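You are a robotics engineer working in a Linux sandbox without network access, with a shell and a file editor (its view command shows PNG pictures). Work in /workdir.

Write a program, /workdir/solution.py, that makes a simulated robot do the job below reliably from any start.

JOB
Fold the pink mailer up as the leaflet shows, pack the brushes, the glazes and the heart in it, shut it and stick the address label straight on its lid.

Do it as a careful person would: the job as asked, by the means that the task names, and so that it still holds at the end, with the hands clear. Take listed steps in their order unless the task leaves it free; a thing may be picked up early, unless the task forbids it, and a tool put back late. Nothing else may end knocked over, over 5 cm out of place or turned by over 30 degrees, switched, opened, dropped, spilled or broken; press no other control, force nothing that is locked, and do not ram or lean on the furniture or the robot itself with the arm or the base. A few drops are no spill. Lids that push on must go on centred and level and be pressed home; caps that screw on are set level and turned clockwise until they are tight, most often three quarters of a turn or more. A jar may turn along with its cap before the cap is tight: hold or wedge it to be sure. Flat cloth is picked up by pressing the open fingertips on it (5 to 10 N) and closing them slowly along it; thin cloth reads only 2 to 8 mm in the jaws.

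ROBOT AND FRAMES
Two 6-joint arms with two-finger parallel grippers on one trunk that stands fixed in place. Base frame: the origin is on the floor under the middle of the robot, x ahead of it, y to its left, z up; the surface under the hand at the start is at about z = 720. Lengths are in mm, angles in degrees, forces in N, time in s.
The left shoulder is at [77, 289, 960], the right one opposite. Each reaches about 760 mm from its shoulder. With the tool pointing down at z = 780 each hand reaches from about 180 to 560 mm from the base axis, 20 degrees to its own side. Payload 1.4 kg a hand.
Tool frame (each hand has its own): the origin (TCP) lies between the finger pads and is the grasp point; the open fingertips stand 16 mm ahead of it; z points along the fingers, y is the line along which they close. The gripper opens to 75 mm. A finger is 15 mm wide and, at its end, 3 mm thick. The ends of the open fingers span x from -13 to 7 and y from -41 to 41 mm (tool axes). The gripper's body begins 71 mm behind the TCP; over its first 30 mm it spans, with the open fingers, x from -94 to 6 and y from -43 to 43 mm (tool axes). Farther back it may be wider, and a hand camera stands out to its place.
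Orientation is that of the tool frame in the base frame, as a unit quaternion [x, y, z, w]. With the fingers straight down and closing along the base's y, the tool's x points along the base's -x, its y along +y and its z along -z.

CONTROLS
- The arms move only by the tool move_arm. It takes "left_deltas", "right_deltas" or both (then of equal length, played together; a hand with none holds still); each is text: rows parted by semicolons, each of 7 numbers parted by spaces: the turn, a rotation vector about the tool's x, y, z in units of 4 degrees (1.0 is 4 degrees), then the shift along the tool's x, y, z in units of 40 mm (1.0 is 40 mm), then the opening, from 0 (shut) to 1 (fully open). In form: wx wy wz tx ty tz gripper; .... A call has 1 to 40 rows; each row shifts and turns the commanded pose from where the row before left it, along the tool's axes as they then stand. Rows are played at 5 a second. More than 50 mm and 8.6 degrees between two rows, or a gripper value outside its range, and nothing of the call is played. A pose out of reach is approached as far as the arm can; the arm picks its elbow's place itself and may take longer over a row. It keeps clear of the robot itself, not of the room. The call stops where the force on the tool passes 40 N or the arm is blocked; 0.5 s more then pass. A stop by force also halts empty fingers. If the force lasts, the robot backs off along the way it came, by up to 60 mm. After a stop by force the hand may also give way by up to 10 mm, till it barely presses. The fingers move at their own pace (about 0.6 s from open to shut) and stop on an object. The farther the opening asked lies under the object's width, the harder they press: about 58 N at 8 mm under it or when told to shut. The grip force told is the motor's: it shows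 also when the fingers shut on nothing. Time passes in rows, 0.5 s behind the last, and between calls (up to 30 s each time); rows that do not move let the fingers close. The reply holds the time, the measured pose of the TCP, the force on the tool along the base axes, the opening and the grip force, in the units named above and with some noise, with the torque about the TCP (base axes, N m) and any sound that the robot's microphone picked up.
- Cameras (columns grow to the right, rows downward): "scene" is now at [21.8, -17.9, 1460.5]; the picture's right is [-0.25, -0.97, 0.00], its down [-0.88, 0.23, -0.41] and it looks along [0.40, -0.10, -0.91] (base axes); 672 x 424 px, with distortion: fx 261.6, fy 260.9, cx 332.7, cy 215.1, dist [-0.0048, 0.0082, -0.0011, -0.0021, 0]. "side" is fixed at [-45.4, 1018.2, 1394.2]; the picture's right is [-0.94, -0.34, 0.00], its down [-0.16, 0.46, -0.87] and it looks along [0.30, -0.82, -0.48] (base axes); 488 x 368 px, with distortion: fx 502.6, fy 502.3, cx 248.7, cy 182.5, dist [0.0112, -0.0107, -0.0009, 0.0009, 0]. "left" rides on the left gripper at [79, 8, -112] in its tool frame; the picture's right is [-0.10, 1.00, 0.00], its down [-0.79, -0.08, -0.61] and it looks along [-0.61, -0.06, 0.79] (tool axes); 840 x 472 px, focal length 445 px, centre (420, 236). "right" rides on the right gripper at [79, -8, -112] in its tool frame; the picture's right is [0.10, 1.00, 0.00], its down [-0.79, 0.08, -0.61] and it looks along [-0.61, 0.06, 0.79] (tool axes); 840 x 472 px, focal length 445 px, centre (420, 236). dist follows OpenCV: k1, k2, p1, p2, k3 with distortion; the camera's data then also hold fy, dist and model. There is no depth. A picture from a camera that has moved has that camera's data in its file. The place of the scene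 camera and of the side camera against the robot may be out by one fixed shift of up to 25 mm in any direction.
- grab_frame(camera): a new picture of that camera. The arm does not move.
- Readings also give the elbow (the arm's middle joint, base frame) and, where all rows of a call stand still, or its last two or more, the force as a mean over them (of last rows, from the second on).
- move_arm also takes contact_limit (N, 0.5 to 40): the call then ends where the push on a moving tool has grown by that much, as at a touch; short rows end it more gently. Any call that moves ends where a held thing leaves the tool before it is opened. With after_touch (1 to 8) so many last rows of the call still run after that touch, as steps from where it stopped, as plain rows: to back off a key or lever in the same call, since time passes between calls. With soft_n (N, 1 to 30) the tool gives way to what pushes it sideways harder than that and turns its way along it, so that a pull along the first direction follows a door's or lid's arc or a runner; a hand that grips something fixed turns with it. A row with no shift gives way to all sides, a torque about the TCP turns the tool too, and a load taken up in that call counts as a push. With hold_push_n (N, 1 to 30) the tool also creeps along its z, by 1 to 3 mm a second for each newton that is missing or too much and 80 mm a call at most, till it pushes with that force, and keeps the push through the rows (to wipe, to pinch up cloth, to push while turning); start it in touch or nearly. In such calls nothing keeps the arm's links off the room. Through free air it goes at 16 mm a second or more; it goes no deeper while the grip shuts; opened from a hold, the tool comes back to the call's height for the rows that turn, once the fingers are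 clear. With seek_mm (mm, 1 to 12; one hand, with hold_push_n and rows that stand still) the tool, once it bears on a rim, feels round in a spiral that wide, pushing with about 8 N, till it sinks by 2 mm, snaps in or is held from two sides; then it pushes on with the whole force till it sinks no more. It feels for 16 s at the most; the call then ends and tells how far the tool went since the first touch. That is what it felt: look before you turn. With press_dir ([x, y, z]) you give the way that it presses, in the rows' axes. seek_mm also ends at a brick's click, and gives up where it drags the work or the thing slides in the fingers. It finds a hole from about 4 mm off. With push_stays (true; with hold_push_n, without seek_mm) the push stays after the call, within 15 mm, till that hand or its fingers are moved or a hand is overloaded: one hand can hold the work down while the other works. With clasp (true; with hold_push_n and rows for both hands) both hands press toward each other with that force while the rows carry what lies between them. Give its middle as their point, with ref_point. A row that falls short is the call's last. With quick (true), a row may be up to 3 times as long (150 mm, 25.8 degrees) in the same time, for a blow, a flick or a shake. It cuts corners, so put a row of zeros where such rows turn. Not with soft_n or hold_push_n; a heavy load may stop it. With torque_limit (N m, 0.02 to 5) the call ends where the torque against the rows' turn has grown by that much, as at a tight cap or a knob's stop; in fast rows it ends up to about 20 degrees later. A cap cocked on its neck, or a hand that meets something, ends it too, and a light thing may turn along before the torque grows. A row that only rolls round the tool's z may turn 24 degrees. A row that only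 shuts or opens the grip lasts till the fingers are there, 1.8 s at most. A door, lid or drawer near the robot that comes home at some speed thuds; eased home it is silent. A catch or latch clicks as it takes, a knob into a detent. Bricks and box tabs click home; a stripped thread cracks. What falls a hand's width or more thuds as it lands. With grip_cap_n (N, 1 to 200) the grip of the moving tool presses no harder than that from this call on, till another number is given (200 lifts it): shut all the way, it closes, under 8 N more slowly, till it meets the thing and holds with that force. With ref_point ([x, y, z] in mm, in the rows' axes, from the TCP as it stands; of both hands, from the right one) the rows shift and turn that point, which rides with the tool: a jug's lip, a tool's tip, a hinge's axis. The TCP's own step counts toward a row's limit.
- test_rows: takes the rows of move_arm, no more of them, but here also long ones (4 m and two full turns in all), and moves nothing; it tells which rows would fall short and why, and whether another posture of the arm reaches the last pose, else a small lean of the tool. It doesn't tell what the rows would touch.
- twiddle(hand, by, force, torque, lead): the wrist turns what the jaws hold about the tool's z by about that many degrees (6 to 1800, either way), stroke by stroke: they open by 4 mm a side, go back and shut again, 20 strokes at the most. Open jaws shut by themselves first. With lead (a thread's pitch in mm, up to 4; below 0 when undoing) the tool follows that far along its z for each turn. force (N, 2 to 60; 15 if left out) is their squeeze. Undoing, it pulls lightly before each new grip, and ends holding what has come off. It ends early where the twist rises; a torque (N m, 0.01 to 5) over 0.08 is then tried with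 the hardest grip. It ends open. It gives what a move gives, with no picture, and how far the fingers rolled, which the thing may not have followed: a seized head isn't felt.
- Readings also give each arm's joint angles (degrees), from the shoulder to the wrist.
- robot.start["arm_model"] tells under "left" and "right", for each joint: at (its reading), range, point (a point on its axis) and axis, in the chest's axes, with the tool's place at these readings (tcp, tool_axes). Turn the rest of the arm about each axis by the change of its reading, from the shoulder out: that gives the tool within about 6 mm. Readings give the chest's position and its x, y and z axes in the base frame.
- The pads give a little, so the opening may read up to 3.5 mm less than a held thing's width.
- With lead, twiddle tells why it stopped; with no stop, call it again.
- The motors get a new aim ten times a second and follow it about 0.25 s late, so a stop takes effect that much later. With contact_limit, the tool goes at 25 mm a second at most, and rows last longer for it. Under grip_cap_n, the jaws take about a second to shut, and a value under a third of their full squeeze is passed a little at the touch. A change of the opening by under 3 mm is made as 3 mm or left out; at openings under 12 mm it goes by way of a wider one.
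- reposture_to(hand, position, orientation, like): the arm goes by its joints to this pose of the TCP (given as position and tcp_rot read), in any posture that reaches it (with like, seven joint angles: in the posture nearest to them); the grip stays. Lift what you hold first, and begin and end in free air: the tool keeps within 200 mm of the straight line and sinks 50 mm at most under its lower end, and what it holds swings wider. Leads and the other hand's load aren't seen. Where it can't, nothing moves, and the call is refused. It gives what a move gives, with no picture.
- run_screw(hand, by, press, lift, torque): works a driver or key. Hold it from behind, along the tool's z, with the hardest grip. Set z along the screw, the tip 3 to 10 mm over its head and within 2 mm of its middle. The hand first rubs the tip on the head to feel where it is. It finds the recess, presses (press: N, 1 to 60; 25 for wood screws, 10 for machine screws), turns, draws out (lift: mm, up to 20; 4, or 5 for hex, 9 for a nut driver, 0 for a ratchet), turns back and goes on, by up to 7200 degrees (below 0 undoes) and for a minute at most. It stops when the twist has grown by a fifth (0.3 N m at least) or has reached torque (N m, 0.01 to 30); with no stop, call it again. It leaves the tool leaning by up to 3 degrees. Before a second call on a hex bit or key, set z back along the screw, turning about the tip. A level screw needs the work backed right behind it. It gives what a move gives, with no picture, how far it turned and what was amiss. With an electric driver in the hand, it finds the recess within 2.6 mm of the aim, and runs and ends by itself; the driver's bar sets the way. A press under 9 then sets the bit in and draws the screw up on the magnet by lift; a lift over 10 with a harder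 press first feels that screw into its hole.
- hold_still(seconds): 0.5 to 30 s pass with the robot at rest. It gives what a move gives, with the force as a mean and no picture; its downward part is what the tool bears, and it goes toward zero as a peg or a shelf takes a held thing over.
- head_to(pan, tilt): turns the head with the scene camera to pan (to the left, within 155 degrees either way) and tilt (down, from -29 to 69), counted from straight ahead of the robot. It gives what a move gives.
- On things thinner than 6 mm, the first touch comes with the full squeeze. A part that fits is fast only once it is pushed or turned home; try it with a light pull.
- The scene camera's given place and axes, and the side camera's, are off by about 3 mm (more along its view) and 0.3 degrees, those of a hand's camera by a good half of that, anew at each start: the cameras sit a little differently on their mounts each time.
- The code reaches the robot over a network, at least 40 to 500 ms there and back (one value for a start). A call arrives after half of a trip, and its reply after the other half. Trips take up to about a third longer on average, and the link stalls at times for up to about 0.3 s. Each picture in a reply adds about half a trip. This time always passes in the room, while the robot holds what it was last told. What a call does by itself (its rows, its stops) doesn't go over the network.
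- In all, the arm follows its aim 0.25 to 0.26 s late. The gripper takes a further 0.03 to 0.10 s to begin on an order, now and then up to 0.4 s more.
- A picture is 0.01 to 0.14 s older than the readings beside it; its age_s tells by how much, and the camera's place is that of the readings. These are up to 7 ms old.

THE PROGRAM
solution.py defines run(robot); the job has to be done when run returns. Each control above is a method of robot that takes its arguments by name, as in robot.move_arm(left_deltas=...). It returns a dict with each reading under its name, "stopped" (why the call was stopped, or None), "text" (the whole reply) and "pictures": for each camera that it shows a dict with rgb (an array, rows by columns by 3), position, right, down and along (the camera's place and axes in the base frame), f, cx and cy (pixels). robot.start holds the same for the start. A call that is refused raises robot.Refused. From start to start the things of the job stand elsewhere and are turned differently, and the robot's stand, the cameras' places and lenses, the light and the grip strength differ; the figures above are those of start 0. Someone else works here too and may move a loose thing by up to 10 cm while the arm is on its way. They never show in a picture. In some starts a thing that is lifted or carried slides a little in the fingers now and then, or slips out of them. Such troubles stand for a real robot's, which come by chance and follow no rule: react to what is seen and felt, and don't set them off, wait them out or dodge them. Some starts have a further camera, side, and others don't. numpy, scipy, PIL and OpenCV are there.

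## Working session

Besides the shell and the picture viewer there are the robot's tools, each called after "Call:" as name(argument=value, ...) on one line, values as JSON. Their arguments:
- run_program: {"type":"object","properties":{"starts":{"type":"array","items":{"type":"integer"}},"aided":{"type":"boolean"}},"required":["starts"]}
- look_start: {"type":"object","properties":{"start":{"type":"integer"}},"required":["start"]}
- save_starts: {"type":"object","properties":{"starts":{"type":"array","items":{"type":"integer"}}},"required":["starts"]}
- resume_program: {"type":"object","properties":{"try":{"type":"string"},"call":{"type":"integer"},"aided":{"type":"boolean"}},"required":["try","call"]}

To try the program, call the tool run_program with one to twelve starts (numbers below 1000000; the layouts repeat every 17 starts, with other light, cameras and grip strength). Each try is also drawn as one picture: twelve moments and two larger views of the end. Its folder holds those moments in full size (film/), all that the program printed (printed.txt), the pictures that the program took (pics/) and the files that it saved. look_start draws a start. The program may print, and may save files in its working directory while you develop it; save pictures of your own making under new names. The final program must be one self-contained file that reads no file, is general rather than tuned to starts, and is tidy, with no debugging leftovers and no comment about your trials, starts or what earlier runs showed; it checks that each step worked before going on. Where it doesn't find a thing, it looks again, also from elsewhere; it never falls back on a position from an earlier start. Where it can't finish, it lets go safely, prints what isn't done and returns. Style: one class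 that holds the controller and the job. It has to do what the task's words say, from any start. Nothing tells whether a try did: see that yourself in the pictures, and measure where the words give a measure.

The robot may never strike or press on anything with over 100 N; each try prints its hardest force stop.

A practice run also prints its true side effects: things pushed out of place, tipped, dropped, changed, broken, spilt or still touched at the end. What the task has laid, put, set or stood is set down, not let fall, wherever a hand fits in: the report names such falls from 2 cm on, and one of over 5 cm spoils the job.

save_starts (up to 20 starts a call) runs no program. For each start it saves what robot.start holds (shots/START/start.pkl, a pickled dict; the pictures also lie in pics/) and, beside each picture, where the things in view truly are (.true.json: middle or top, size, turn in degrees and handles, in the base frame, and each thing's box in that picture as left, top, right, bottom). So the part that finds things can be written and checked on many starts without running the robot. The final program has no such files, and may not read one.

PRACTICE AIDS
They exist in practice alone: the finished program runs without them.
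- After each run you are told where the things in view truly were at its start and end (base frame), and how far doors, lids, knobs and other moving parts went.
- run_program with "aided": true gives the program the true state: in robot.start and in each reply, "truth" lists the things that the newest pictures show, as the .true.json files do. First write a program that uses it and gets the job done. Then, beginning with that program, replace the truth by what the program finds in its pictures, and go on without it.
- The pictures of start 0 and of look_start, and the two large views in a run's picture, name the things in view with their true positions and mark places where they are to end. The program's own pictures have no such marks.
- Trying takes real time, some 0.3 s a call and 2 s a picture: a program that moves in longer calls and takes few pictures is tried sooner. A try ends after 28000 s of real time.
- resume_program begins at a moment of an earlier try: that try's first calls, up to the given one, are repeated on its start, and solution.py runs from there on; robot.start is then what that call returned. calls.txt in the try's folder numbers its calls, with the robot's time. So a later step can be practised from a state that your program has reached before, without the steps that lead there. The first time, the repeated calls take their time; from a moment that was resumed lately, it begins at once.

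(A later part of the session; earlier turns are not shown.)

```bash
cd /workdir && cat dev/c1_arm.py dev/c3_move.py dev/c4_plan.py
```

```text
class Packer:
    """The controller of the two arms, and the job."""

    def __init__(self, robot):
        self.robot = robot
        self.random = np.random.default_rng(0)
        self.things, self.places = {}, {}   # the solids to keep clear of, and the poses of things' tops
        self.edge = 0.0                     # x of the table's near edge
        self.carrier = None                 # the hand that has the mailer in its jaws
        self.labelled = None                # how far off its place the label was seen on the lid
        self.planned = np.eye(4)            # the mailer's pose for which the present step was planned
        self.room, self.least = 9.0, 0.1    # the least room in the plans made so far, and the least that will do
        self.arms = {hand: self.read_model(robot.start, hand) for hand in HANDS}
        self.take(robot.start)
        self.x = np.zeros(STATES)
        spread = np.zeros(STATES)
        spread[ERRORS['scene']] = SCENE_SPREAD
        for hand in HANDS:
            spread[ERRORS[hand]] = ARM_SPREAD
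        self.P = np.diag(np.maximum(spread, 0.01) ** 2)
        for hand, arm in self.arms.items():
            arm.grip = min(1.0, arm.opening / 75)
            self.resync(hand)

    # ------------------------------------------------------------ kinematics

    @staticmethod
    def read_model(start, hand):
        """The arm's measures, from its joints as they stand when all of them read zero."""
        model, used = start['arm_model'][hand], [0, 1, 3, 4, 5, 6]
        T, p = pose(start['chest position']), []
        for i in used:
            p.append(apply(T, model['point'][i]))
            T = T @ about(np.array(model['point'][i]), turn(unit(model['axis'][i]) * -model['at'][i]))
        tcp, fore = apply(T, model['tcp']), p[3] - p[2]
        return SimpleNamespace(
            limits=np.array(model['range'])[used], base=np.r_[p[0][:2], p[1][2]],
            links=np.array([p[1][0] - p[0][0], p[2][2] - p[1][2], np.linalg.norm(fore), p[5][2] - p[3][2]]),
            bend=np.arctan2(-fore[0], fore[2]), wrist=np.array([p[5][0] - tcp[0], 0, -abs(tcp[1] - p[4][1])]),
            q=None, way=np.zeros(6), cargo=np.zeros((0, 4)))

    def take(self, reply):
        """Keeps the readings of a reply."""
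        self.reply = reply
        for hand, arm in self.arms.items():
            q = np.array(reply[hand + '_joint angles'])[[0, 1, 3, 4, 5, 6]]
            if arm.q is not None:
                arm.way = np.where(np.abs(q - arm.q) > 0.25, np.sign(q - arm.q), arm.way)
            arm.q = q
            arm.read = pose(reply[hand + '_position'], Rotation.from_quat(reply[hand + '_tcp_rot']).as_matrix())
            arm.opening = reply[hand + '_opening']
            arm.force = np.array(reply[hand + '_contact_force'])

    def chain(self, hand, q):
        """The tool's pose and the joints' places and axes, for one or many sets of joint angles."""
        arm, s = self.arms[hand], SIDE[hand]
        a = np.moveaxis(np.radians(q), -1, 0)[..., None]
        up, sin, cos = np.array([0, 0, 1.0]), np.sin(a), np.cos(a)
        out, side = cos[0] * [1, 0, 0] + sin[0] * [0, s, 0], cos[0] * [0, s, 0] - sin[0] * [1, 0, 0]
        points = [arm.base + 0 * out, arm.base + arm.links[0] * out]
        for length, pitch in zip(arm.links[1:], (a[1], a[1] + a[2] - arm.bend, a[1] + a[2] + a[3])):
            link, across = np.sin(pitch) * out + np.cos(pitch) * up, np.cos(pitch) * out - np.sin(pitch) * up
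            points.append(points[-1] + length * link)
        z = sin[4] * link + cos[4] * side
        x = cos[5] * across - sin[5] * (cos[4] * link - sin[4] * side)
        T = np.zeros(z.shape[:-1] + (4, 4))
        T[..., :3, :3] = np.stack([x, np.cross(z, x), z], -1)
        T[..., :3, 3], T[..., 3, 3] = points[-1] - T[..., :3, :3] @ arm.wrist, 1
        return T, np.stack(points + points[-1:], -2), s * np.stack([up + 0 * z, side, side, side, across, z], -2)

    def solve(self, hand, T):
        """Joint angles for one or many poses, and how many degrees are left to the nearest limit."""
        arm, mirror = self.arms[hand], np.array([1, SIDE[hand], 1])
        w = (T[..., :3, 3] + T[..., :3, :3] @ arm.wrist - arm.base) * mirror
        q1 = np.arctan2(w[..., 1], w[..., 0])
        (xo, xs, xu), (zo, zs, zu) = [
            (v[..., 0] * np.cos(q1) + v[..., 1] * np.sin(q1), v[..., 1] * np.cos(q1) - v[..., 0] * np.sin(q1), v[..., 2])
            for v in (T[..., :3, 0] * mirror, T[..., :3, 2] * mirror)]
        q5, pitch = np.arccos(np.clip(zs, -1, 1)), np.arctan2(zo, zu) % (2 * np.pi)
        sin, cos = np.sin(pitch), np.cos(pitch)
        q6 = np.arctan2(xs * np.sin(q5) - (xo * sin + xu * cos) * zs, xo * cos - xu * sin)
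        offset, upper, fore, last = arm.links
        r, h = np.hypot(w[..., 0], w[..., 1]) - offset - last * sin, w[..., 2] - last * cos
        span = (r * r + h * h - upper ** 2 - fore ** 2) / (2 * upper * fore)
        elbow = np.arccos(np.clip(span, -1, 1))
        q2 = np.arctan2(r, h) - np.arctan2(fore * np.sin(elbow), upper + fore * np.cos(elbow))
        q = np.degrees(np.stack([q1, q2, elbow + arm.bend, pitch - q2 - elbow - arm.bend, q5, q6], -1))
        margin = np.minimum(q - arm.limits[:, 0], arm.limits[:, 1] - q).min(-1)
        return q, np.minimum(margin, (0.97 - span) * 100)

    def load(self, hand, q):
        """Roughly the torques of the arm's own weight about its joints, in N m."""
        T, p, axes = self.chain(hand, q)
        torque = np.zeros(6)
        for centre, mass, last in (((p[1] + p[2]) / 2, 1.4, 2), ((p[2] + p[3]) / 2, 1.0, 3),
                                   (p[4] - 40 * SIDE[hand] * axes[4], 0.8, 4), (apply(T, [-44, 0, -100]), 0.7, 6)):
            moment = np.cross(centre - p[:last], [0, 0, -0.00981 * mass])
            torque[:last] += (moment * axes[:last]).sum(1)
        return torque - [0, 10, 5, 0.5, 0, 0]

    def flaws(self, hand, errors, load, way=0.0):
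        """How the arm's base truly stands, and what the joints truly have beyond their readings."""
        sag = load * [0, 0.035 + errors[17], 0, 0.7 + errors[18], 0.4 + errors[19], 0]
        play = way * np.array([0.11, 0.03, 0, 0.01, 0.05, 0.04])
        tilt = turn([errors[9] - 0.35 * SIDE[hand], errors[10] - 1.0, 0])
        return pose(errors[6:9]) @ about(self.arms[hand].base - [0, 0, 41], tilt), errors[:6] + sag - play

    def offset(self, hand, q, errors=None, way=0.0, load=None):
        """The motion that leads from where the tool is read to where it truly is."""
        base, more = self.flaws(hand, self.x[ERRORS[hand]] if errors is None else errors,
                                self.load(hand, q) if load is None else load, way)
        true, read = self.chain(hand, np.array([q + more, q]))[0]
        return base @ true @ inverse(read)

    def tool(self, hand):
        """The best estimate of where the tool truly is."""
        arm = self.arms[hand]
        return self.offset(hand, arm.q, way=arm.way) @ arm.read

    def joints_for(self, hand, goal):
        """Joint readings at which the tool truly is at the goal, and the margin to the limits."""
        errors = self.x[ERRORS[hand]]
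        q, margin = self.solve(hand, inverse(self.flaws(hand, errors, np.zeros(6))[0]) @ goal)
        q = q - self.flaws(hand, errors, self.load(hand, q - errors[:6]))[1]
        return q, self.solve(hand, self.chain(hand, q)[0])[1] if margin > -3 else margin

    # ------------------------------------------------------------ motion

    def resync(self, hand):
        """Takes the place where the arm stands as its aim."""
        arm = self.arms[hand]
        arm.command, arm.goal, arm.aim = arm.read, self.tool(hand), arm.q.copy()
        arm.trim, arm.drag, arm.push, arm.bearing = np.zeros(6), np.zeros(6), np.zeros(3), np.array([1.5, 0, TIP])

    def realign(self, hand):
        """In free air a hand stands where it is told to: if it does not, a stop has shifted the commanded pose."""
        arm = self.arms[hand]
        if np.linalg.norm(apply(self.chain(hand, arm.aim)[0], [0, 0, TIP]) - apply(arm.read, [0, 0, TIP])) > 9:
            self.note('realign', hand, self.miss(hand))
            arm.command, arm.aim, arm.trim = self.chain(hand, arm.q + arm.drag * FRICTION)[0], arm.q, np.zeros(6)
            self.drive({hand: [self.joints_for(hand, arm.goal)[0]]}, pushes={hand: np.zeros(3)})

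    def command_for(self, hand, q, push):
        """The pose to command so that the joints come to q and the fingertips push with a force."""
        arm = self.arms[hand]
        arm.drag = np.clip(arm.drag + (q - arm.aim) * 4, -1, 1)
        arm.aim, arm.push = q, push
        T, points, axes = self.chain(hand, q)
        torque = (np.cross(apply(T, arm.bearing) - points, push) * axes).sum(1) / 1000
        return self.chain(hand, q + arm.trim + arm.drag * FRICTION + np.degrees(torque / STIFFNESS))[0]

    def drive(self, aims, grips=None, pushes=None, ramp=False, **options):
        """Leads the arms through lists of joint angles; all begin and end together."""
        count = max(max(len(qs), int(np.linalg.norm((pushes or {}).get(hand, 0) - self.arms[hand].push) / 3.5) * (hand in (pushes or {})))
                    for hand, qs in aims.items())
        commands, openings = {}, {}
        for hand, qs in aims.items():
            arm = self.arms[hand]
            qs = np.array([arm.aim, *qs])
            qs = np.array([np.interp(np.linspace(0, 1, count + 1), np.linspace(0, 1, len(qs)), q) for q in qs.T]).T
            push = np.linspace(arm.push, (pushes or {}).get(hand, arm.push), count + 1)
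            commands[hand] = [self.command_for(hand, q, force) for q, force in zip(qs[1:], push[1:])]
            grip = (grips or {}).get(hand, arm.grip)
            openings[hand], arm.grip = np.linspace(arm.grip if ramp else grip, grip, count + 1)[1:], grip
        rows = {hand: [] for hand in aims}
        for k in range(count):
            parts = max(len(between(self.arms[hand].command, commands[hand][k], 45, 8)) for hand in aims)
            for hand in aims:
                arm = self.arms[hand]
                for part in range(parts, 0, -1):
                    command = blend(arm.command, commands[hand][k], 1 / part)
                    D, arm.command = inverse(arm.command) @ command, command
                    row = (*rotvec(D[:3, :3]) / 4, *D[:3, 3] / 40, openings[hand][k])
                    rows[hand].append(' '.join(f'{v:.5f}' for v in row))
        return all(self.send({hand: r[k:k + 40] for hand, r in rows.items()}, **options)
                   for k in range(0, len(next(iter(rows.values()))), 40))

    def send(self, rows, firm=True, **options):
        self.take(self.robot.move_arm(**{hand + '_deltas': '; '.join(r) for hand, r in rows.items()}, **options))
        if self.reply['stopped'] or 'out of reach' in self.reply['text']:
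            for hand in rows:
                self.resync(hand)
            if firm:
                raise Failed('an arm was stopped: ' + str(self.reply['stopped'] or 'out of reach'))
            return False
        return True

    def play(self, paths, grips=None, pushes=None, step=15.0, swing=4.0, **options):
        """Leads hands straight from pose to pose."""
        aims = {}
        for hand, path in paths.items():
            goals = [self.arms[hand].goal]
            for T in path:
                goals += between(goals[-1], T, step, swing)
            aims[hand], margins = zip(*[self.joints_for(hand, T) for T in goals[1:]])
            if min(margins) < -6:
                raise Failed(f'the {hand} arm cannot reach {goals[-1][:3, 3].round()}')
            aims[hand] = np.clip(aims[hand], *(self.arms[hand].limits + [1.5, -1.5]).T)
        for hand, path in paths.items():
            self.arms[hand].goal = path[-1]
        return self.drive(aims, grips, pushes, **options)

    def move(self, hand, *path, opening=None, push=None, **options):
        """Moves one hand. Where card that springs out of the jaws cuts the move short, it is taken up again."""
        arm = self.arms[hand]
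        path, push = path or [arm.goal], np.array(arm.push if push is None else push, float)
        for _ in range(4):
            if self.play({hand: path}, None if opening is None else {hand: opening / 75}, {hand: push}, **options):
                return True
            if 'left the tool' not in self.reply['text']:
                break
            path = path[-1:]
        return False

    def miss(self, hand):
        """How far the fingertips are from their goal, in the mailer's axes."""
        return self.box()[:3, :3].T @ (apply(self.tool(hand), [0, 0, TIP]) - apply(self.arms[hand].goal, [0, 0, TIP]))

    def settle(self, *hands, within=1.0, tries=3):
        """Takes out what friction, sag and light loads leave between the hands and their goals."""
        for _ in range(tries):
            aims = {}
            for hand in hands:
                arm = self.arms[hand]
                if np.linalg.norm(self.miss(hand)) > within:
                    arm.aim = self.joints_for(hand, arm.goal)[0]
                    short = arm.aim - arm.q
                    turned = (np.abs(short) > 0.12) & (short * arm.drag < 0)
                    arm.trim = np.clip(arm.trim + np.where(turned, 0, short), -2.5, 2.5)
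                    arm.drag = np.where(turned, np.sign(short), arm.drag)
                    aims[hand] = [arm.aim]
            if not aims:
                return
            self.drive(aims)

    # ------------------------------------------------------------ planning

    def balls(self, hand, q, opening):
        """Centres and radii of balls that cover a hand and its forearm, and their z in the tool's frame."""
        T, p, axes = self.chain(hand, q)
        shape = np.vstack([hand_shape(opening), self.arms[hand].cargo])
        centres = shape[:, :3] @ np.swapaxes(T[..., :3, :3], -1, -2) + T[..., None, :3, 3]
        motor = p[..., 4, :] - 40 * SIDE[hand] * axes[..., 4, :]
        arm = [p[..., 4, :], motor, *np.linspace(p[..., 3, :], p[..., 2, :], 6)]
        return (np.concatenate([centres, np.stack(arm, -2)], -2), np.r_[shape[:, 3], 36, 34, 42, 38, 38, 40, 44, 50],
                np.r_[shape[:, 2], np.full(len(arm), -200)])

    def true_joints(self, hand, T):
        """The joint angles that an arm without errors would need for true poses, and the margin left."""
        errors = self.x[ERRORS[hand]]
        base, more = self.flaws(hand, errors, np.array([0, -5, -1, -0.5, 0, 0]))
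        q, margin = self.solve(hand, inverse(base) @ T)
        limits = self.arms[hand].limits + more[:, None]
        return q, np.minimum(margin + 3, np.minimum(q - limits[:, 0], limits[:, 1] - q).min(-1))

    def occupied(self, hand, poses, opening):
        """Balls (x, y, z, radius) that cover a hand at true poses."""
        centres, radii, _ = self.balls(hand, self.true_joints(hand, np.array(poses))[0], opening)
        centres = apply(self.flaws(hand, self.x[ERRORS[hand]], np.zeros(6))[0], centres)
        return np.concatenate([np.c_[c, radii] for c in centres])

    def clearance(self, hand, q, opening, folds=None, touch=False, ignore=(), avoid=None):
        """How freely a hand stands at these joint angles: 0 is in touch, 1 and more is ample room.

        With `touch` the fingertips may touch the mailer ('card') or the table too ('all').
        `avoid` holds the balls of the other arm.
        """
        centres, radii, z = self.balls(hand, q, opening)
        centres = apply(self.flaws(hand, self.x[ERRORS[hand]], np.zeros(6))[0], centres)
        wanted = np.clip(2 + 0.11 * (TIP - z), 2 if touch else 5, 14)
        gap = centres[..., 2] - TABLE
        box = (folds or {}).get('box', self.box())
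        for name, T in panel_poses({**self.angles(), **(folds or {})}).items():
            if name not in ignore:
                HULLS[name].T = box @ T
                gap = np.minimum(gap, distance(HULLS[name], centres))
        if touch:
            gap[..., z > 5] = 99 if touch == 'all' else centres[..., z > 5, 2] - TABLE
        for name, solid in {**self.things, 'plate': PLATE}.items():
            if name not in ignore and distance(solid, centres[:, 0]).min() < 550 - 250 * (name in GOODS):
                gap = np.minimum(gap, distance(solid, centres))
        if avoid is None:
            other = OTHER[hand]
            avoid = self.occupied(other, [self.arms[other].goal], self.arms[other].grip * 75)
        near = np.flatnonzero(((avoid[:, :3] + avoid[:, 3:] + 95 > centres.min((0, 1)))
                               & (avoid[:, :3] - avoid[:, 3:] - 95 < centres.max((0, 1)))).all(1))
        for part in np.array_split(near, 1 + len(near) // 100) if len(near) else ():
            apart = cdist(centres.reshape(-1, 3), avoid[part, :3]) - avoid[part, 3]
            gap = np.minimum(gap, apart.min(1).reshape(gap.shape) - 28)
        return ((gap - radii) / wanted).min(-1)

    def choose(self, hand, plan, ranges, stages, merit=None, avoid=None, jumps=None):
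        """The values for which a plan's poses are in reach and have the most room.

        `plan` turns values into one pose for each stage. A range is (lowest, preferred, highest).
        A stage holds the arguments of `clearance`. `merit` rates values on the same scale as room.
        """
        low, liked, high = np.array(ranges, float).T
        span = np.maximum(high - low, 1e-6)
        values = low + span * self.random.random((100 * len(low), len(low)))
        values[0] = liked
        kept = []
        for spread in np.geomspace(0.2, 0.015, 2 * len(low)):
            q, margin = self.true_joints(hand, np.array([plan(*v) for v in values]))
            jump = np.abs(np.diff(q, axis=1))[:, jumps or slice(None)].max((1, 2), initial=0)
            room = np.minimum(margin.min(1) / 8, (100 - jump) / 8)
            if merit:
                room = np.minimum(room, [merit(*v) for v in values])
            worth = np.argsort(-room)[:150]
            room[np.setdiff1d(np.arange(len(room)), worth)] = -99
            for k, stage in enumerate(stages):
                room[worth] = np.minimum(room[worth], self.clearance(hand, q[worth, k], avoid=avoid, **stage))
            score = np.minimum(room, 1 + 0.03 * np.minimum(room, 3)) - 0.8 * (((values - liked) / span) ** 2).sum(1)
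            kept = sorted(kept + list(zip(score, room, values.tolist())), reverse=True)[:5]
            values = np.array([v for _, _, v in kept]).repeat(12, 0)
            values = np.clip(values + spread * span * self.random.normal(size=values.shape), low, high)
        self.chosen(hand, plan, stages, avoid, *kept[0][1:])
        if kept[0][1] < self.least:
            raise Failed(f'there is no room for the {hand} hand')
        self.room = min(self.room, kept[0][1])
        return kept[0][2]

    def go(self, hand, T, opening=None):
        """Takes a hand to a true pose by a way that is clear."""
        arm = self.arms[hand]
        self.realign(hand)
        openings = {arm.grip * 75, arm.grip * 75 if opening is None else opening}
        ends = self.true_joints(hand, np.array([arm.goal, T]))[0]

        def steps(poses):
            qs, margins = self.true_joints(hand, np.array(poses))
            way = [qs[:1]]
            for a, b in zip(qs, qs[1:]):
                way.append(np.linspace(a, b, 2 + int(np.abs((b - a) * [1, 1, 1, 0.6, 0.5, 0.3]).max() / 1.5))[1:])
            return np.concatenate(way), margins[1:-1].min(initial=99)

        def room(qs):
            return np.min([self.clearance(hand, qs, o) for o in openings], 0)

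        def routes():
            yield []
            for lift in (40, 90, 160):
                up = pose([0, 0, lift])
                yield from ([up @ T], [up @ arm.goal], [up @ arm.goal, up @ T])
            back = pose([0, 0, -50])
            for via in ([], [self.rest_pose(hand)]):
                yield from (via + [T @ back], [arm.goal @ back] + via, [arm.goal @ back] + via + [T @ back])
            for _ in range(120):
                a, b = (nudge(np.r_[self.random.normal(0, 45, 3), self.random.normal(0, 8, 3)]) for _ in 'ab')
                up = pose([0, 0, self.random.uniform(0, 120)])
                yield [up @ arm.goal @ a, up @ T @ b]

        enough, best = min(0.9, room(ends).min() - 0.1), (-99, None)
        for via in routes():
            qs, margin = steps([arm.goal, *via, T])
            if margin > 4:
                best = max(best, (room(qs).min(), qs), key=lambda found: found[0])
                if best[0] >= enough:
                    break
        if best[0] < min(0.1, enough):
            raise Failed(f'there is no clear way for the {hand} hand')
        base = self.flaws(hand, self.x[ERRORS[hand]], np.zeros(6))[0]
        goals = base @ self.chain(hand, best[1][2:-1:2])[0]
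        arm.goal, arm.trim = T, arm.trim * 0.5
        self.drive({hand: [self.joints_for(hand, G)[0] for G in (*goals, T)]},
                   None if opening is None else {hand: opening / 75})
        self.realign(hand)

    @staticmethod
    def rest_pose(hand):
        return pose([290, -SIDE[hand] * 470, 985], DOWN)

    def rest(self, *hands):
        for hand in hands:
            if np.abs(difference(self.arms[hand].goal, self.rest_pose(hand))).max() > 20:
                self.go(hand, self.rest_pose(hand))

    def look(self, hand, point, way, far=(120, 160, 280), slack=25):
        """A picture of a point by a hand's camera, taken about along a direction."""
        heading, lean = np.degrees(np.arctan2(way[1], way[0])), np.degrees(np.arctan2(np.hypot(*way[:2]), -way[2]))

        def plan(heading, lean, roll, far):
            return [pose(point, rz(heading) @ tilted(lean, 0, 0) @ rz(roll)) @ pose([0, 0, -far], ry(25)) @ pose([-79, 0, 112])]

        ranges = [heading + np.array([-slack, 0, slack]), lean + np.array([-slack, 0, slack]), (-180, 0, 180), far]
        self.go(hand, plan(*self.choose(hand, plan, ranges, [dict(opening=75)]))[0], 75)
        return self.shot(hand)

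    def watch(self, *creases):
        """Finds the mailer anew from the head, and checks creases, each given with its lowest and highest angle."""
        self.loosen(3, 1.5)
        for pan in (0, 15, -15):
            if pan:
                self.take(self.robot.head_to(pan=pan, tilt=62))
            cam = self.shot('scene')
            before = self.x.copy(), self.P.copy()
            found = self.track(cam) or (self.search_mailer(cam, 45) and self.track(cam))
            changed = {name: angle for name, *span in creases if (angle := self.gauge(cam, name, *span)) is not None}
            if changed:
                self.x, self.P = np.r_[self.x[BOX], before[0][BOX.stop:]], before[1]
                self.loosen(5, 2)
                self.expect(changed, 6)
                found = self.track(cam)
            if found:
                self.say('watched')
                return cam
        raise Failed('the mailer is not to be seen')

    def survey(self):
        """Finds the blank, measures the errors of both arms against it, and finds the other things."""
        self.play({hand: [self.rest_pose(hand)] for hand in HANDS}, step=40, swing=7)
        self.take(self.robot.head_to(pan=0, tilt=62))
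        self.x[BOX] = 400, 0, -90
        self.search_mailer(self.shot('scene'), 180)
        self.loosen(25, 2)
        self.watch()
        for hand in HANDS:
            for swing, lean, roll, back in ((0, 15, 0, 170), (-25, 35, 50, 180), (25, 35, -50, 180), (0, 5, 0, 130)):
                centre = apply(self.box(), [0, 30, 0])
                heading = np.degrees(np.arctan2(*(centre - self.arms[hand].base)[1::-1]))

                def plan(lean, back):
                    return [pose(centre, rz(heading + swing) @ tilted(lean, 0, 0) @ rz(roll)) @ pose([0, 0, -back])]

                values = self.choose(hand, plan, [(0, lean, 65), (120, back, 300)], [dict(opening=75)])
                self.go(hand, plan(*values)[0], 75)
                if not self.track(self.shot(hand)):
                    self.rest(hand)
                    self.watch()
            self.rest(hand)
        for pan in (0, 20, -20):
            self.take(self.robot.head_to(pan=pan, tilt=62))
            if self.find_things(self.watch()):
                return
        raise Failed('the goods, the label or the leaflet are not to be seen')

    # ------------------------------------------------------------ giving each step a place
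    # A step is a generator: it plans, yields, and then acts. So it can be planned for any place of the mailer.

    def rehearse(self, step, place, least):
        """Plans a step as if the mailer stood at a place. Returns the room in it, or -9 if that is under `least`."""
        here, goals = self.x[BOX].copy(), {hand: arm.goal for hand, arm in self.arms.items()}
        motion, self.x[BOX], self.room, self.least = self.box(place) @ inverse(self.box()), place, 9.0, least
        try:
            if self.carrier:
                arm = self.arms[self.carrier]
                arm.goal = motion @ arm.goal
                if np.abs(place - here).max() > 0:
                    self.choose(self.carrier, lambda _: [arm.goal], [(0, 0, 0)], [dict(opening=CARD, ignore=PANELS)])
            next(step)
            return self.room
        except Failed:
            return -9.0
        finally:
            self.x[BOX], self.least = here, 0.1
            for hand, arm in self.arms.items():
                arm.goal = goals[hand]

    def free_places(self, hands, wish):
        """Places to which the mailer can be slid, each with a hand; the most promising ones come first."""
        liked, scales, spots = WISHES[wish]
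        here, poses = self.x[BOX].copy(), panel_poses(self.angles())
        rim = np.concatenate([apply(poses[name], RIMS[name][0][::3]) for name in PANELS])
        solids = [solid for name, solid in self.things.items() if name != 'label']

        def gap(place):
            T = self.box(place)
            return min(apply(T, [(-98, -59, 0), (98, -59, 0)])[:, 0].min() - self.edge + 8,
                       *[distance(solid, apply(T, rim)).min() for solid in solids])

        found = []
        for place in self.random.uniform((320, -260, -140), (500, 120, -45), (5000, 3)):
            for hand in hands:
                cost = (((place - liked) / scales) ** 2).sum() + (((place - here) / (300, 300, 90)) ** 2).sum()
                points = apply(self.box(place), [(SIDE[hand] * X, Y, 70) for X, Y, _, _ in spots])
                short = np.maximum([spot[2] for spot in spots] - points[:, 0], 0)
                far = np.linalg.norm((points - self.arms[hand].base)[:, :2], axis=1) - [spot[3] for spot in spots]
                tight = 70 - np.min([distance(solid, points) for solid in solids], 0)
                cost += (short ** 2 + np.maximum(far, 0) ** 2 + np.maximum(tight, 0) ** 2).sum() / 15 ** 2
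                if wish == 'front':
                    cost += max(self.edge + 12 - apply(self.box(place), [SIDE[hand] * 55, -130, 0])[0], 0) ** 2 / 9
                found.append((cost, hand, place))
        given, narrowest = [], min(gap(here) - 1, 4)
        for _, hand, place in sorted(found, key=lambda entry: entry[0]):
            if (all(hand != h or np.abs((place - p) / (22, 40, 8)).max() > 1 for h, p in given) and gap(place) > 9
                    and all(gap(between) > narrowest for between in np.linspace(here, place, 7)[1:-1])):
                given.append((hand, place))
                yield hand, place

    def perform(self, make_step, hands, wish, enough=0.65):
        """Does a step with one of these hands, after sliding the mailer to a better place if it is cramped."""
        here, best = self.x[BOX].copy(), SimpleNamespace(room=0.1, step=None)
        elsewhere = self.free_places(hands, wish) if self.handles() else ()
        for k, (hand, place) in enumerate(chain([(hand, here) for hand in hands], islice(elsewhere, 12))):
            step, least = make_step(hand), best.room + 0.1 * (best.step is not None)
            room, drag = self.rehearse(step, place, least), None
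            if room > 0 and place is not here:
                drag = next((d for d in (self.drag(place, *handle) for handle in self.handles())
                             if self.rehearse(d, here, 0.4) > 0), None)
            self.note('rehearsed', wish, hand, place, '%.2f' % room, drag is not None)
            if room > 0 and (drag or place is here):
                best = SimpleNamespace(room=room, step=step, hand=hand, place=place, drag=drag)
            if best.room >= enough - 0.04 * max(k - 4, 0):
                break
        if best.step is None:
            raise Failed('there is no place on the table that leaves room for the hands')
        if best.drag:
            self.planned = self.box()
            next(best.drag, None)
            if np.abs((self.x[BOX] - best.place) / (12, 12, 5)).max() > 1:
                raise Failed('the mailer did not follow')
        self.planned = self.box(best.place)
        next(best.step, None)
        return best.hand

    def shifted(self, path):
        """Planned poses, carried over to where the mailer is now."""
        return [self.box() @ inverse(self.planned) @ T for T in path]

    def approach(self, hand, path, opening):
        """Goes to the first pose of a planned path, and corrects the path by what the hand's camera sees there."""
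        self.go(hand, self.shifted(path)[0], opening)
        self.loosen(1, 0.4)
        shift = slice(ERRORS[hand].start + 6, ERRORS[hand].start + 8)
        self.P[shift, shift] += 0.5 * np.eye(2)
        if not self.track(self.shot(hand)):
            raise Failed('the mailer is not where it was')
        return self.shifted(path)
```

```bash
cd /workdir && cat dev/c6_lid.py dev/c9_job.py dev/e51.py; cat runs/056_start25/log.txt | tail -30 | cut -c1-260
```

```text
    # ------------------------------------------------------------ the lid

    def fold_wing(self, hand):
        """One finger curls a wing forward; the other one then backs the lid, and the two overfold the crease."""
        s, name = SIDE[hand], hand + ' wing'
        frame = self.crease(name) @ pose(R=rz(90 * s))      # x to the right, y up the lid, z toward the tray
        # The wing's angle, the front fingertip's place outside the crease and before the lid, the opening.
        curl = [(0, 36, -14, 20), (10, 36, 12, 30), (35, 30, 34, 45), (60, 19, 42, 55), (90, 0, 40, 52),
                (112, -15, 32, 42), (132, -26, 25, 30), (152, -30, 17, 19.5)]

        def plan(height, lean, askew):
            R = rx(-90) @ rz(90 - 90 * s + s * askew) @ ry(lean) @ DOWN
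            poses = [frame @ pose([s * out, 122 + height, ahead], R) @ pose([-7, s * gap / 2, -TIP])
                     for _, out, ahead, gap in curl]
            return [pose(frame[:3, :3] @ [s * 30, 30, -5]) @ poses[0], *poses, pose(frame[:3, :3] @ [s * 50, 20, 0]) @ poses[3]]

        stages = [dict(opening=gap, touch='card', folds={name: angle}, ignore=[name, 'lid'])
                  for angle, _, _, gap in (curl[0], *curl, curl[3])]
        path = plan(*self.choose(hand, plan, [(58, 64, 72), (42, 55, 70), (-4, 2, 18)], stages))
        holder = self.floor_hold(OTHER[hand], [{}, {name: 90}, {name: 150}], self.occupied(hand, path, 50), (-10, 25, 60), 12, 30)
        yield
        path = self.approach(hand, path, curl[0][3])
        self.hold(holder)
        for T, (angle, _, _, gap) in zip(path[1:], curl):
            self.move(hand, T, opening=gap, ramp=True, push=frame[:3, 0] * -s * 1.5 * (angle > 50), step=7, firm=False)
            if angle == 0:
                self.settle(hand, tries=1)
            self.say('wing %d' % angle, hand)
        self.take(self.robot.hold_still(seconds=3))
        self.say('held', hand)
        for k in (6, 5, 4):
            self.move(hand, path[1 + k], opening=curl[k][3], ramp=True, push=[0, 0, 0], step=10, firm=False)
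        self.move(hand, path[-1], step=12)
        self.expect({name: 86}, 5)
        self.rest(hand)
        self.let_go(holder.hand)
        self.watch((name, 0, 110))

    def fold_flap(self, hand):
        states = ((20, 0), (50, -16), (75, -32), (100, -48), (122, -60), (148, -72), (118, -55), (85, -38))
        return self.swing(hand, 'flap', [{'flap': flap, 'lid': lid} for flap, lid in states], {'flap': 81, 'lid': -32})

    def shut_lid(self, hand):
        """Takes lid and flap between the jaws, bends the flap in past the front wall and presses the lid home."""
        s, open_at = SIDE[hand], 90 - self.angles()['lid']

        def heading(angle):
            return np.array([0, -np.cos(np.radians(angle)), np.sin(np.radians(angle))])

        def spots(rise, bend):
            """The crease of the flap, and where the fingertips bear on the lid and on the flap."""
            edge = np.array([0, 59, 64.25]) + 114.5 * heading(rise)
            return (edge, edge - (27 if rise < 40 else 22) * heading(rise) + CARD / 2 * heading(rise + 90),
                    edge + 32 * heading(rise - bend) + CARD / 2 * heading(rise - bend + 90))

        steps = []      # the rear fingertip's place, the hand's lean toward the front, the opening, the creases
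        for rise, behind in ((open_at, 12), ((open_at + 82) / 2, 2), (82, 1)):
            steps.append((spots(rise, 80)[0] + 22 * heading(-100) + [0, behind, 0], 8, 75, rise, 80))
        steps += [(spots(rise, 80)[1], lean, 75, rise, 80) for rise, lean in ((64, -2), (48, -6), (34, 0))]
        for rise, bend in ((34, 100), (34, 122), (28, 122), (21, 118)):
            _, rear, front = spots(rise, bend)
            steps.append((rear, np.degrees(np.arctan2(*(rear - front)[:0:-1])), np.linalg.norm(rear - front), rise, bend))
        steps += [(spots(rise, 90)[1], lean, gap, rise, 98) for rise, lean, gap in ((19, 18, 50), (16, 4, 62), (8, 2, 64), (1, 2, 64))]

        def plan(across, outward):
            poses = [self.box() @ pose(rear + [s * across, 0, 0], rx(lean) @ ry(s * outward) @ rz(90 + 90 * s) @ DOWN)
                     @ pose([-1.5, s * gap / 2, -TIP]) for rear, lean, gap, _, _ in steps]
            return [poses[0] @ pose([0, 0, -70]), *poses]

        stages = [dict(opening=gap, touch='card', folds={'lid': 90 - rise, 'flap': bend}, ignore=['lid', 'flap'])
                  for _, _, gap, rise, bend in (steps[0], *steps)]
        path = plan(*self.choose(hand, plan, [(10, 30, 45), (0, 20, 35)], stages))
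        holder = self.wall_hold(OTHER[hand], [stage['folds'] for stage in stages[1::3]], self.occupied(hand, path[::2], 75))
        yield
        path = self.approach(hand, path, 75)
        self.hold(holder)
        for T, (_, _, gap, rise, bend) in zip(path[1:], steps):
            self.move(hand, T, opening=gap, ramp=True, step=7, firm=False,
                      push=self.box()[:3, :3] @ (heading(rise - 90) * (rise < 100) + np.array([0, 2, -1]) * (bend > 110)))
            if bend == 80 and rise in (open_at, 34):
                self.settle(hand, tries=2)
            self.say('shut %d %d' % (rise, bend), hand)
        self.move(hand, push=[0, 0, -12])
        self.say('pressed', hand)
        home = self.miss(hand)[2] < 6
        self.move(hand, push=[0, 0, 0])
        self.move(hand, pose([0, 0, 40]) @ self.arms[hand].goal, step=10)
        self.expect({'lid': 90 if home else 55, 'flap': 89}, 1 if home else 15)
        self.rest(hand)
        self.let_go(holder.hand)
        self.watch(('lid', -30, 90))

    # ------------------------------------------------------------ the job

    def recover(self):
        """Takes both hands away and sees how the mailer stands."""
        for hand in sorted(HANDS, key=lambda hand: hand == self.carrier):
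            self.withdraw(hand)
        self.loosen(10, 5)
        self.watch()

    def until_done(self, what, todo, make_step, wish, tries=5):
        """Repeats a step until `todo` no longer names any hands that it is left to."""
        for _ in range(tries):
            if not todo():
                break
            try:
                self.perform(make_step, todo(), wish)
            except Failed as trouble:
                self.note('TROUBLE', what, trouble, where(trouble))
                self.recover()
            self.say('STEP ' + what)
        if todo():
            raise Failed(what + ' did not work')
        self.mark(what.replace(' ', '_'))

    def short_of(self, least, name):
        """The hands on whose side a panel is bent less than this, or both of them for a panel in the middle."""
        return lambda: [hand for hand in HANDS if self.angles()[name if name in PANELS else f'{hand} {name}'] < least]

    def fold_walls(self):
        """Raises the back wall and rolls both side walls; one hand holds the mailer while the other one works."""
        todo = self.short_of(80, 'outer')
        for _ in range(6):
            if not todo():
                break
            try:
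                if len(todo()) == 2 and not self.carrier:
                    self.perform(self.raise_back, HANDS, 'back')
                    self.say('STEP back')
                self.perform(self.roll, [hand for hand in todo() if hand != self.carrier], 'roll')
            except Failed as trouble:
                self.note('TROUBLE walls', trouble, where(trouble))
                self.recover()
            self.say('STEP roll')
        self.recover()
        if todo():
            raise Failed('rolling the side walls did not work')
        self.mark('tray')

    def fold(self):
        self.until_done('folding the back ears', self.short_of(80, 'back ear'), self.fold_back_ear, 'ear', 6)
        self.until_done('raising the front wall', self.short_of(38, 'front'), self.raise_front, 'front')
        self.until_done('folding the front wall', self.short_of(66, 'front'), self.overfold_front, 'front')
        self.until_done('folding the front ears', self.short_of(80, 'front ear'), self.fold_front_ear, 'ear', 6)
        self.until_done('lifting the inner walls', self.short_of(9, 'inner'), self.lift_inner_wall, 'side', 6)
        self.fold_walls()
        self.until_done('folding the wings', self.short_of(74, 'wing'), self.fold_wing, 'lid', 6)
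        self.until_done('folding the flap', self.short_of(68, 'flap'), self.fold_flap, 'lid')

    def fill(self):
        for name in GOODS:
            self.until_done('packing the ' + name,
                            lambda: [] if self.packed(name) else ['left' if self.places[name][1, 3] > -60 else 'right'],
                            lambda hand: self.pack(hand, name), 'lid')
            del self.things[name]
        self.rest(*HANDS)

    def shut(self):
        self.until_done('shutting the lid', self.short_of(80, 'lid'), self.shut_lid, 'lid')

    def label(self):
        self.until_done('sticking the label on', lambda: [] if self.labelled else ['right'], self.stick_label, 'lid', 3)
        if self.labelled[0] > 10 or self.labelled[1] > 5:
            print('The label is stuck %.0f mm and %.0f degrees off its place.' % self.labelled)

    def work(self):
        steps = [('find the things', self.survey), ('fold the mailer', self.fold), ('pack the goods', self.fill),
                 ('shut the lid', self.shut), ('stick the label on', self.label)]
        try:
            while steps:
                steps[0][1]()
                steps.pop(0)
        except (Failed, self.robot.Refused) as trouble:
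            print(f'Stopped: {trouble}. Not done:', ', '.join(name for name, _ in steps))
            for hand in HANDS:
                with suppress(Failed, self.robot.Refused):
                    self.withdraw(hand)
        else:
            print('The mailer is folded, packed, shut and labelled.')


def run(robot):
    Packer(robot).work()
CK=None
def experiment(j):
    j.survey(); j.say('surveyed'); j.mark('cal')
    pickle.dump(dict(things=j.things,places=j.places,edge=j.edge,x=j.x),open('world.pkl','wb'))
    T=j.robot.truth
    if T:
        m=T['pink mailer']; G=j.box()@inverse(pose([*m['centre'][:2],720],rz(m['yaw'])))
        for n,k in (('brushes','brushes'),('glazes','glazes'),('heart','heart'),('board','goods board'),('label','address label')):
            if k in T:
                t=T[k]; log('ERR',n,difference(j.places[n],G@pose([*t['centre'][:2],t['foot_top_z'][1]],rz(t['yaw']-90*(n=='heart'))))[[0,1,2,5]])
    log('edge',j.edge,'leaflet',j.places['leaflet'][:3,3],{h:j.things[h+' furniture'].T[1,3] for h in HANDS})
    j.fold(); j.fill(); j.shut(); j.label(); j.snap('scene'); j.say('DONE'); print('done',j.labelled)cat: runs/056_start25/log.txt: No such file or directory
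```

```bash
cd /workdir && ls -t runs | head -5; d=runs/$(ls -t runs | head -1); ls $d $d/pics; tail -30 $d/log.txt | cut -c1-260; cat dev/harness.py; cat dev/mont.py
```

```text
056_start25
055_start25
054_start25
054_start23
054_start26
runs/056_start25:
calls.txt
film
film.png
pics
printed.txt
solution.py

runs/056_start25/pics:
371_scene.json
371_scene.png
372_left.json
372_left.png
373_right.json
373_right.png
374_side.json
374_side.png

import pickle, os, glob, json, time as _time, traceback
np.set_printoptions(precision=1, suppress=True, linewidth=220)
SHORT = {'front wall': 'F', 'back wall': 'B', 'lid': 'L', 'tuck flap': 'T', 'left front ear': 'lfe', 'left back ear': 'lbe', 'right front ear': 'rfe', 'right back ear': 'rbe',
         'left outer wall': 'lo', 'left wall top': 'lt', 'left inner wall': 'li', 'right outer wall': 'ro', 'right wall top': 'rt', 'right inner wall': 'ri', 'left lid wing': 'lw', 'right lid wing': 'rw'}
LONG = {'F': 'front', 'B': 'back', 'L': 'lid', 'T': 'flap', 'lfe': 'left front ear', 'lbe': 'left back ear', 'rfe': 'right front ear', 'rbe': 'right back ear', 'lo': 'left outer', 'lt': 'left top', 'li': 'left inner',
        'ro': 'right outer', 'rt': 'right top', 'ri': 'right inner', 'lw': 'left wing', 'rw': 'right wing'}
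LOGFILE = [None]
def log(*a):
    if LOGFILE[0] is None: LOGFILE[0] = open('log.txt', 'w')
    print(*a, file=LOGFILE[0], flush=True)
class Counter:
    def __init__(s, robot, n=0): s.r, s.n, s.start, s.Refused, s.truth, s.pics = robot, n, robot.start, robot.Refused, {}, 0
    def __getattr__(s, k):
        def f(**kw):
            r = getattr(s.r, k)(**kw); s.n += 1
            if r.get('truth'): s.truth.update({t['name']: t for t in r['truth']})
            if k != 'grab_frame' and k != 'test_rows':
                ex = [l for l in r['text'].split('\n') if l and not l.startswith(('left_', 'right_', 'chest', 'head', 'time', 'left joints', 'right joints'))]
                ex = [l[:200] for l in ex if not l.startswith('stops so far')]
                if ex: log('  !%d' % s.n, ex)
            return r
        return f
class Dev(Packer):
    DATA, WHY, KEEP = [], 0, True
    def truth(self):
        T = self.robot.truth; out = []
        for k, v in SHORT.items():
            t = T.get('pink mailer ' + k)
            if t and abs(t['now']) > 1.5: out.append('%s%d' % (v, t['now']))
        m = T.get('pink mailer')
        return (('box%s y%d t%d ' % ([int(v) for v in m['centre']], m['yaw'], m['tilt'])) if m else '') + ' '.join(out)
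    def belief(self):
        T = self.robot.truth; A = self.angles(); m = T.get('pink mailer')
        if not m: return 'est %s ' % self.x[:3] + ' '.join('%s%d' % (k, A[v]) for k, v in LONG.items() if abs(A[v]) > 1.5)
        off = ['%s%+d' % (v, A[LONG[v]] - T['pink mailer ' + k]['now']) for k, v in SHORT.items() if 'pink mailer ' + k in T and abs(A[LONG[v]] - T['pink mailer ' + k]['now']) > 4]
        return 'off %s ' % np.r_[self.x[:2] - m['centre'][:2], wrap(self.x[2] - m['yaw'])] + ' '.join(off)
    def say(self, tag, *hands):
        s = '#%d t%d %s ' % (self.robot.n, self.reply['time'], tag)
        for h in hands:
            a = self.arms[h]; s += '%s miss%s F%s o%.0f ' % (h[0], self.miss(h), (self.box()[:3, :3].T @ a.force).round().astype(int), a.opening)
        t = self.truth().split(); old = getattr(self, 'told', []); self.told = t
        if not hands: log(s + '| ' + ' '.join(t), '|', self.belief(), self.goods()); return
        if t[:5] == old[:5]: t = t[5:]
        log(s + '| ' + ' '.join(w for w in t if w not in old[5:]))
    def mark(self, name):
        d = {k: v for k, v in self.__dict__.items() if k not in ('robot', 'reply')}
        pickle.dump((self.robot.n, self.reply['time'], d), open('ck_%s.pkl' % name, 'wb')); log('MARK', name, 'call', self.robot.n, 'time %d cpu %d' % (self.reply['time'], _time.process_time()))
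    @classmethod
    def make(cls, robot, ck=None):
        if ck is None: return cls(Counter(robot))
        n, t, d = pickle.load(open(ck, 'rb')); j = cls.__new__(cls); j.__dict__.update(d); j.robot = Counter(robot, n); j.reply = robot.start
        return j
    def note(self, *a): log(' ', *[np.array(v) if isinstance(v, (list, tuple)) else v for v in a])
    def tracked(self, cam, n, agree, x): log('  track', cam.name, n, '%.2f' % agree, 'moved', (x - self.x)[:3])
    def shot(self, name):
        cam = super().shot(name)
        if self.KEEP:
            Dev.DATA.append(dict(tag=self.robot.n, cam={k: v for k, v in cam.__dict__.items() if k not in ('rgb', 'light', 'pink', 'hidden', 'raw')}, png=cv2.imencode('.png', cam.raw)[1], x=self.x.copy(), P=self.P.copy(),
                                 truth=dict(self.robot.truth), q={h: self.arms[h].q for h in HANDS}, o={h: self.arms[h].opening for h in HANDS}, places=dict(self.places)))
        return cam
    def chosen(self, hand, plan, stages, avoid, room, v):
        if room < max(self.least, 0.5) and self.WHY: self.why(hand, plan(*v), stages, avoid, v, room)
    def why(self, hand, poses, stages, avoid, v, room):
        q, m = self.true_joints(hand, np.array(poses)); out = []
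        for k, st in enumerate(stages):
            c = self.clearance(hand, q[k:k + 1], avoid=avoid, **st)[0]; s = '%d:' % k
            if m[k] < 6: s += ' lim%.0f %s' % (m[k], q[k].astype(int))
            if c < 0.6:
                s += ' c%.1f' % c
                for n in [*PANELS, *self.things, 'plate']:
                    if self.clearance(hand, q[k:k + 1], avoid=avoid, **{**st, 'ignore': [*st.get('ignore', ()), n]})[0] > c + 0.01: s += ' ' + n; break
                else: s += ' arm' if self.clearance(hand, q[k:k + 1], avoid=np.array([[0, 0, 9e3, 1.]]), **st)[0] > c + 0.01 else ' table?'
            if len(s) > 3: out.append(s)
        log('    why', plan_name(), hand, np.array(v), 'room %.2f' % room, '; '.join(out)[:260])
    def goods(self):
        m = self.robot.truth.get('pink mailer')
        if not m: return ''
        B = inverse(pose([*m['centre'][:2], 720], rz(m['yaw'])))
        return '; '.join('%s %s y%d t%d' % (n[:3], apply(B, t['centre']), wrap(t['yaw'] - m['yaw']), t['tilt']) for n, t in self.robot.truth.items() if n in (*GOODS, 'address label') and np.abs(apply(B, t['centre'])[:2]).max() < 120)
    def lab(self, tag, hand):
        if not self.robot.truth: return
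        self.shot(hand); t = self.robot.truth.get('address label'); T = self.tool(hand); I = inverse(T)
        log('#%d' % self.robot.n, tag, 'label', t['centre'], 'yaw', t['yaw'], 'tilt', t['tilt'], t['foot_top_z'], 'tip', apply(T, [1.5, 0, TIP]), 'o%.1f' % self.arms[hand].opening, self.goods())
    def snap(self, *names):
        if self.KEEP: return [self.shot(n) for n in names]
    def done(self): pickle.dump(Dev.DATA, open('data.pkl', 'wb'))
def plan_name():
    return [f.name for f in traceback.extract_stack() if f.name not in ('why', 'chosen', 'choose', 'plan_name')][-1]
def where(e): return ' '.join('%s:%d' % (f.name, f.lineno) for f in traceback.extract_tb(e.__traceback__)[-5:])
def run(robot):
    j = Dev.make(robot, CK)
    try: experiment(j)
    except Failed as e:
        log('FAILED', e, where(e)); print('FAILED', e); j.snap('scene'); log(j.truth())
    finally: j.done()
import sys,glob,os
from PIL import Image, ImageDraw
# usage: mont.py run cols scale [crop x0,y0,x1,y1] patterns...
run=sys.argv[1]
d=sorted(glob.glob('/workdir/runs/%s*'%run))[-1] if run!='last' else sorted(glob.glob('/workdir/runs/*'))[-1]
cols=int(sys.argv[2]); w=int(sys.argv[3]); rest=sys.argv[4:]
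crop=None
if rest and rest[0].count(',')==3: crop=tuple(int(v) for v in rest[0].split(',')); rest=rest[1:]
fs=[]
for p in rest: fs+=sorted(glob.glob(d+'/'+p))
ims=[]
for f in fs:
    m=Image.open(f).convert('RGB')
    if f.endswith(('left.png','right.png')): m=m.rotate(180)
    if crop: m=m.crop(crop)
    m=m.resize((w,int(m.height*w/m.width)),Image.LANCZOS)
    ImageDraw.Draw(m).text((3,3),os.path.basename(f),fill=(255,255,0)); ims.append(m)
h=max(m.height for m in ims); rows=(len(ims)+cols-1)//cols
W=Image.new('RGB',(cols*w,rows*h))
for i,m in enumerate(ims): W.paste(m,((i%cols)*w,(i//cols)*h))
W.save('/tmp/m.png'); print(d,len(ims),W.size)tail: cannot open 'runs/056_start25/log.txt' for reading: No such file or directory
```

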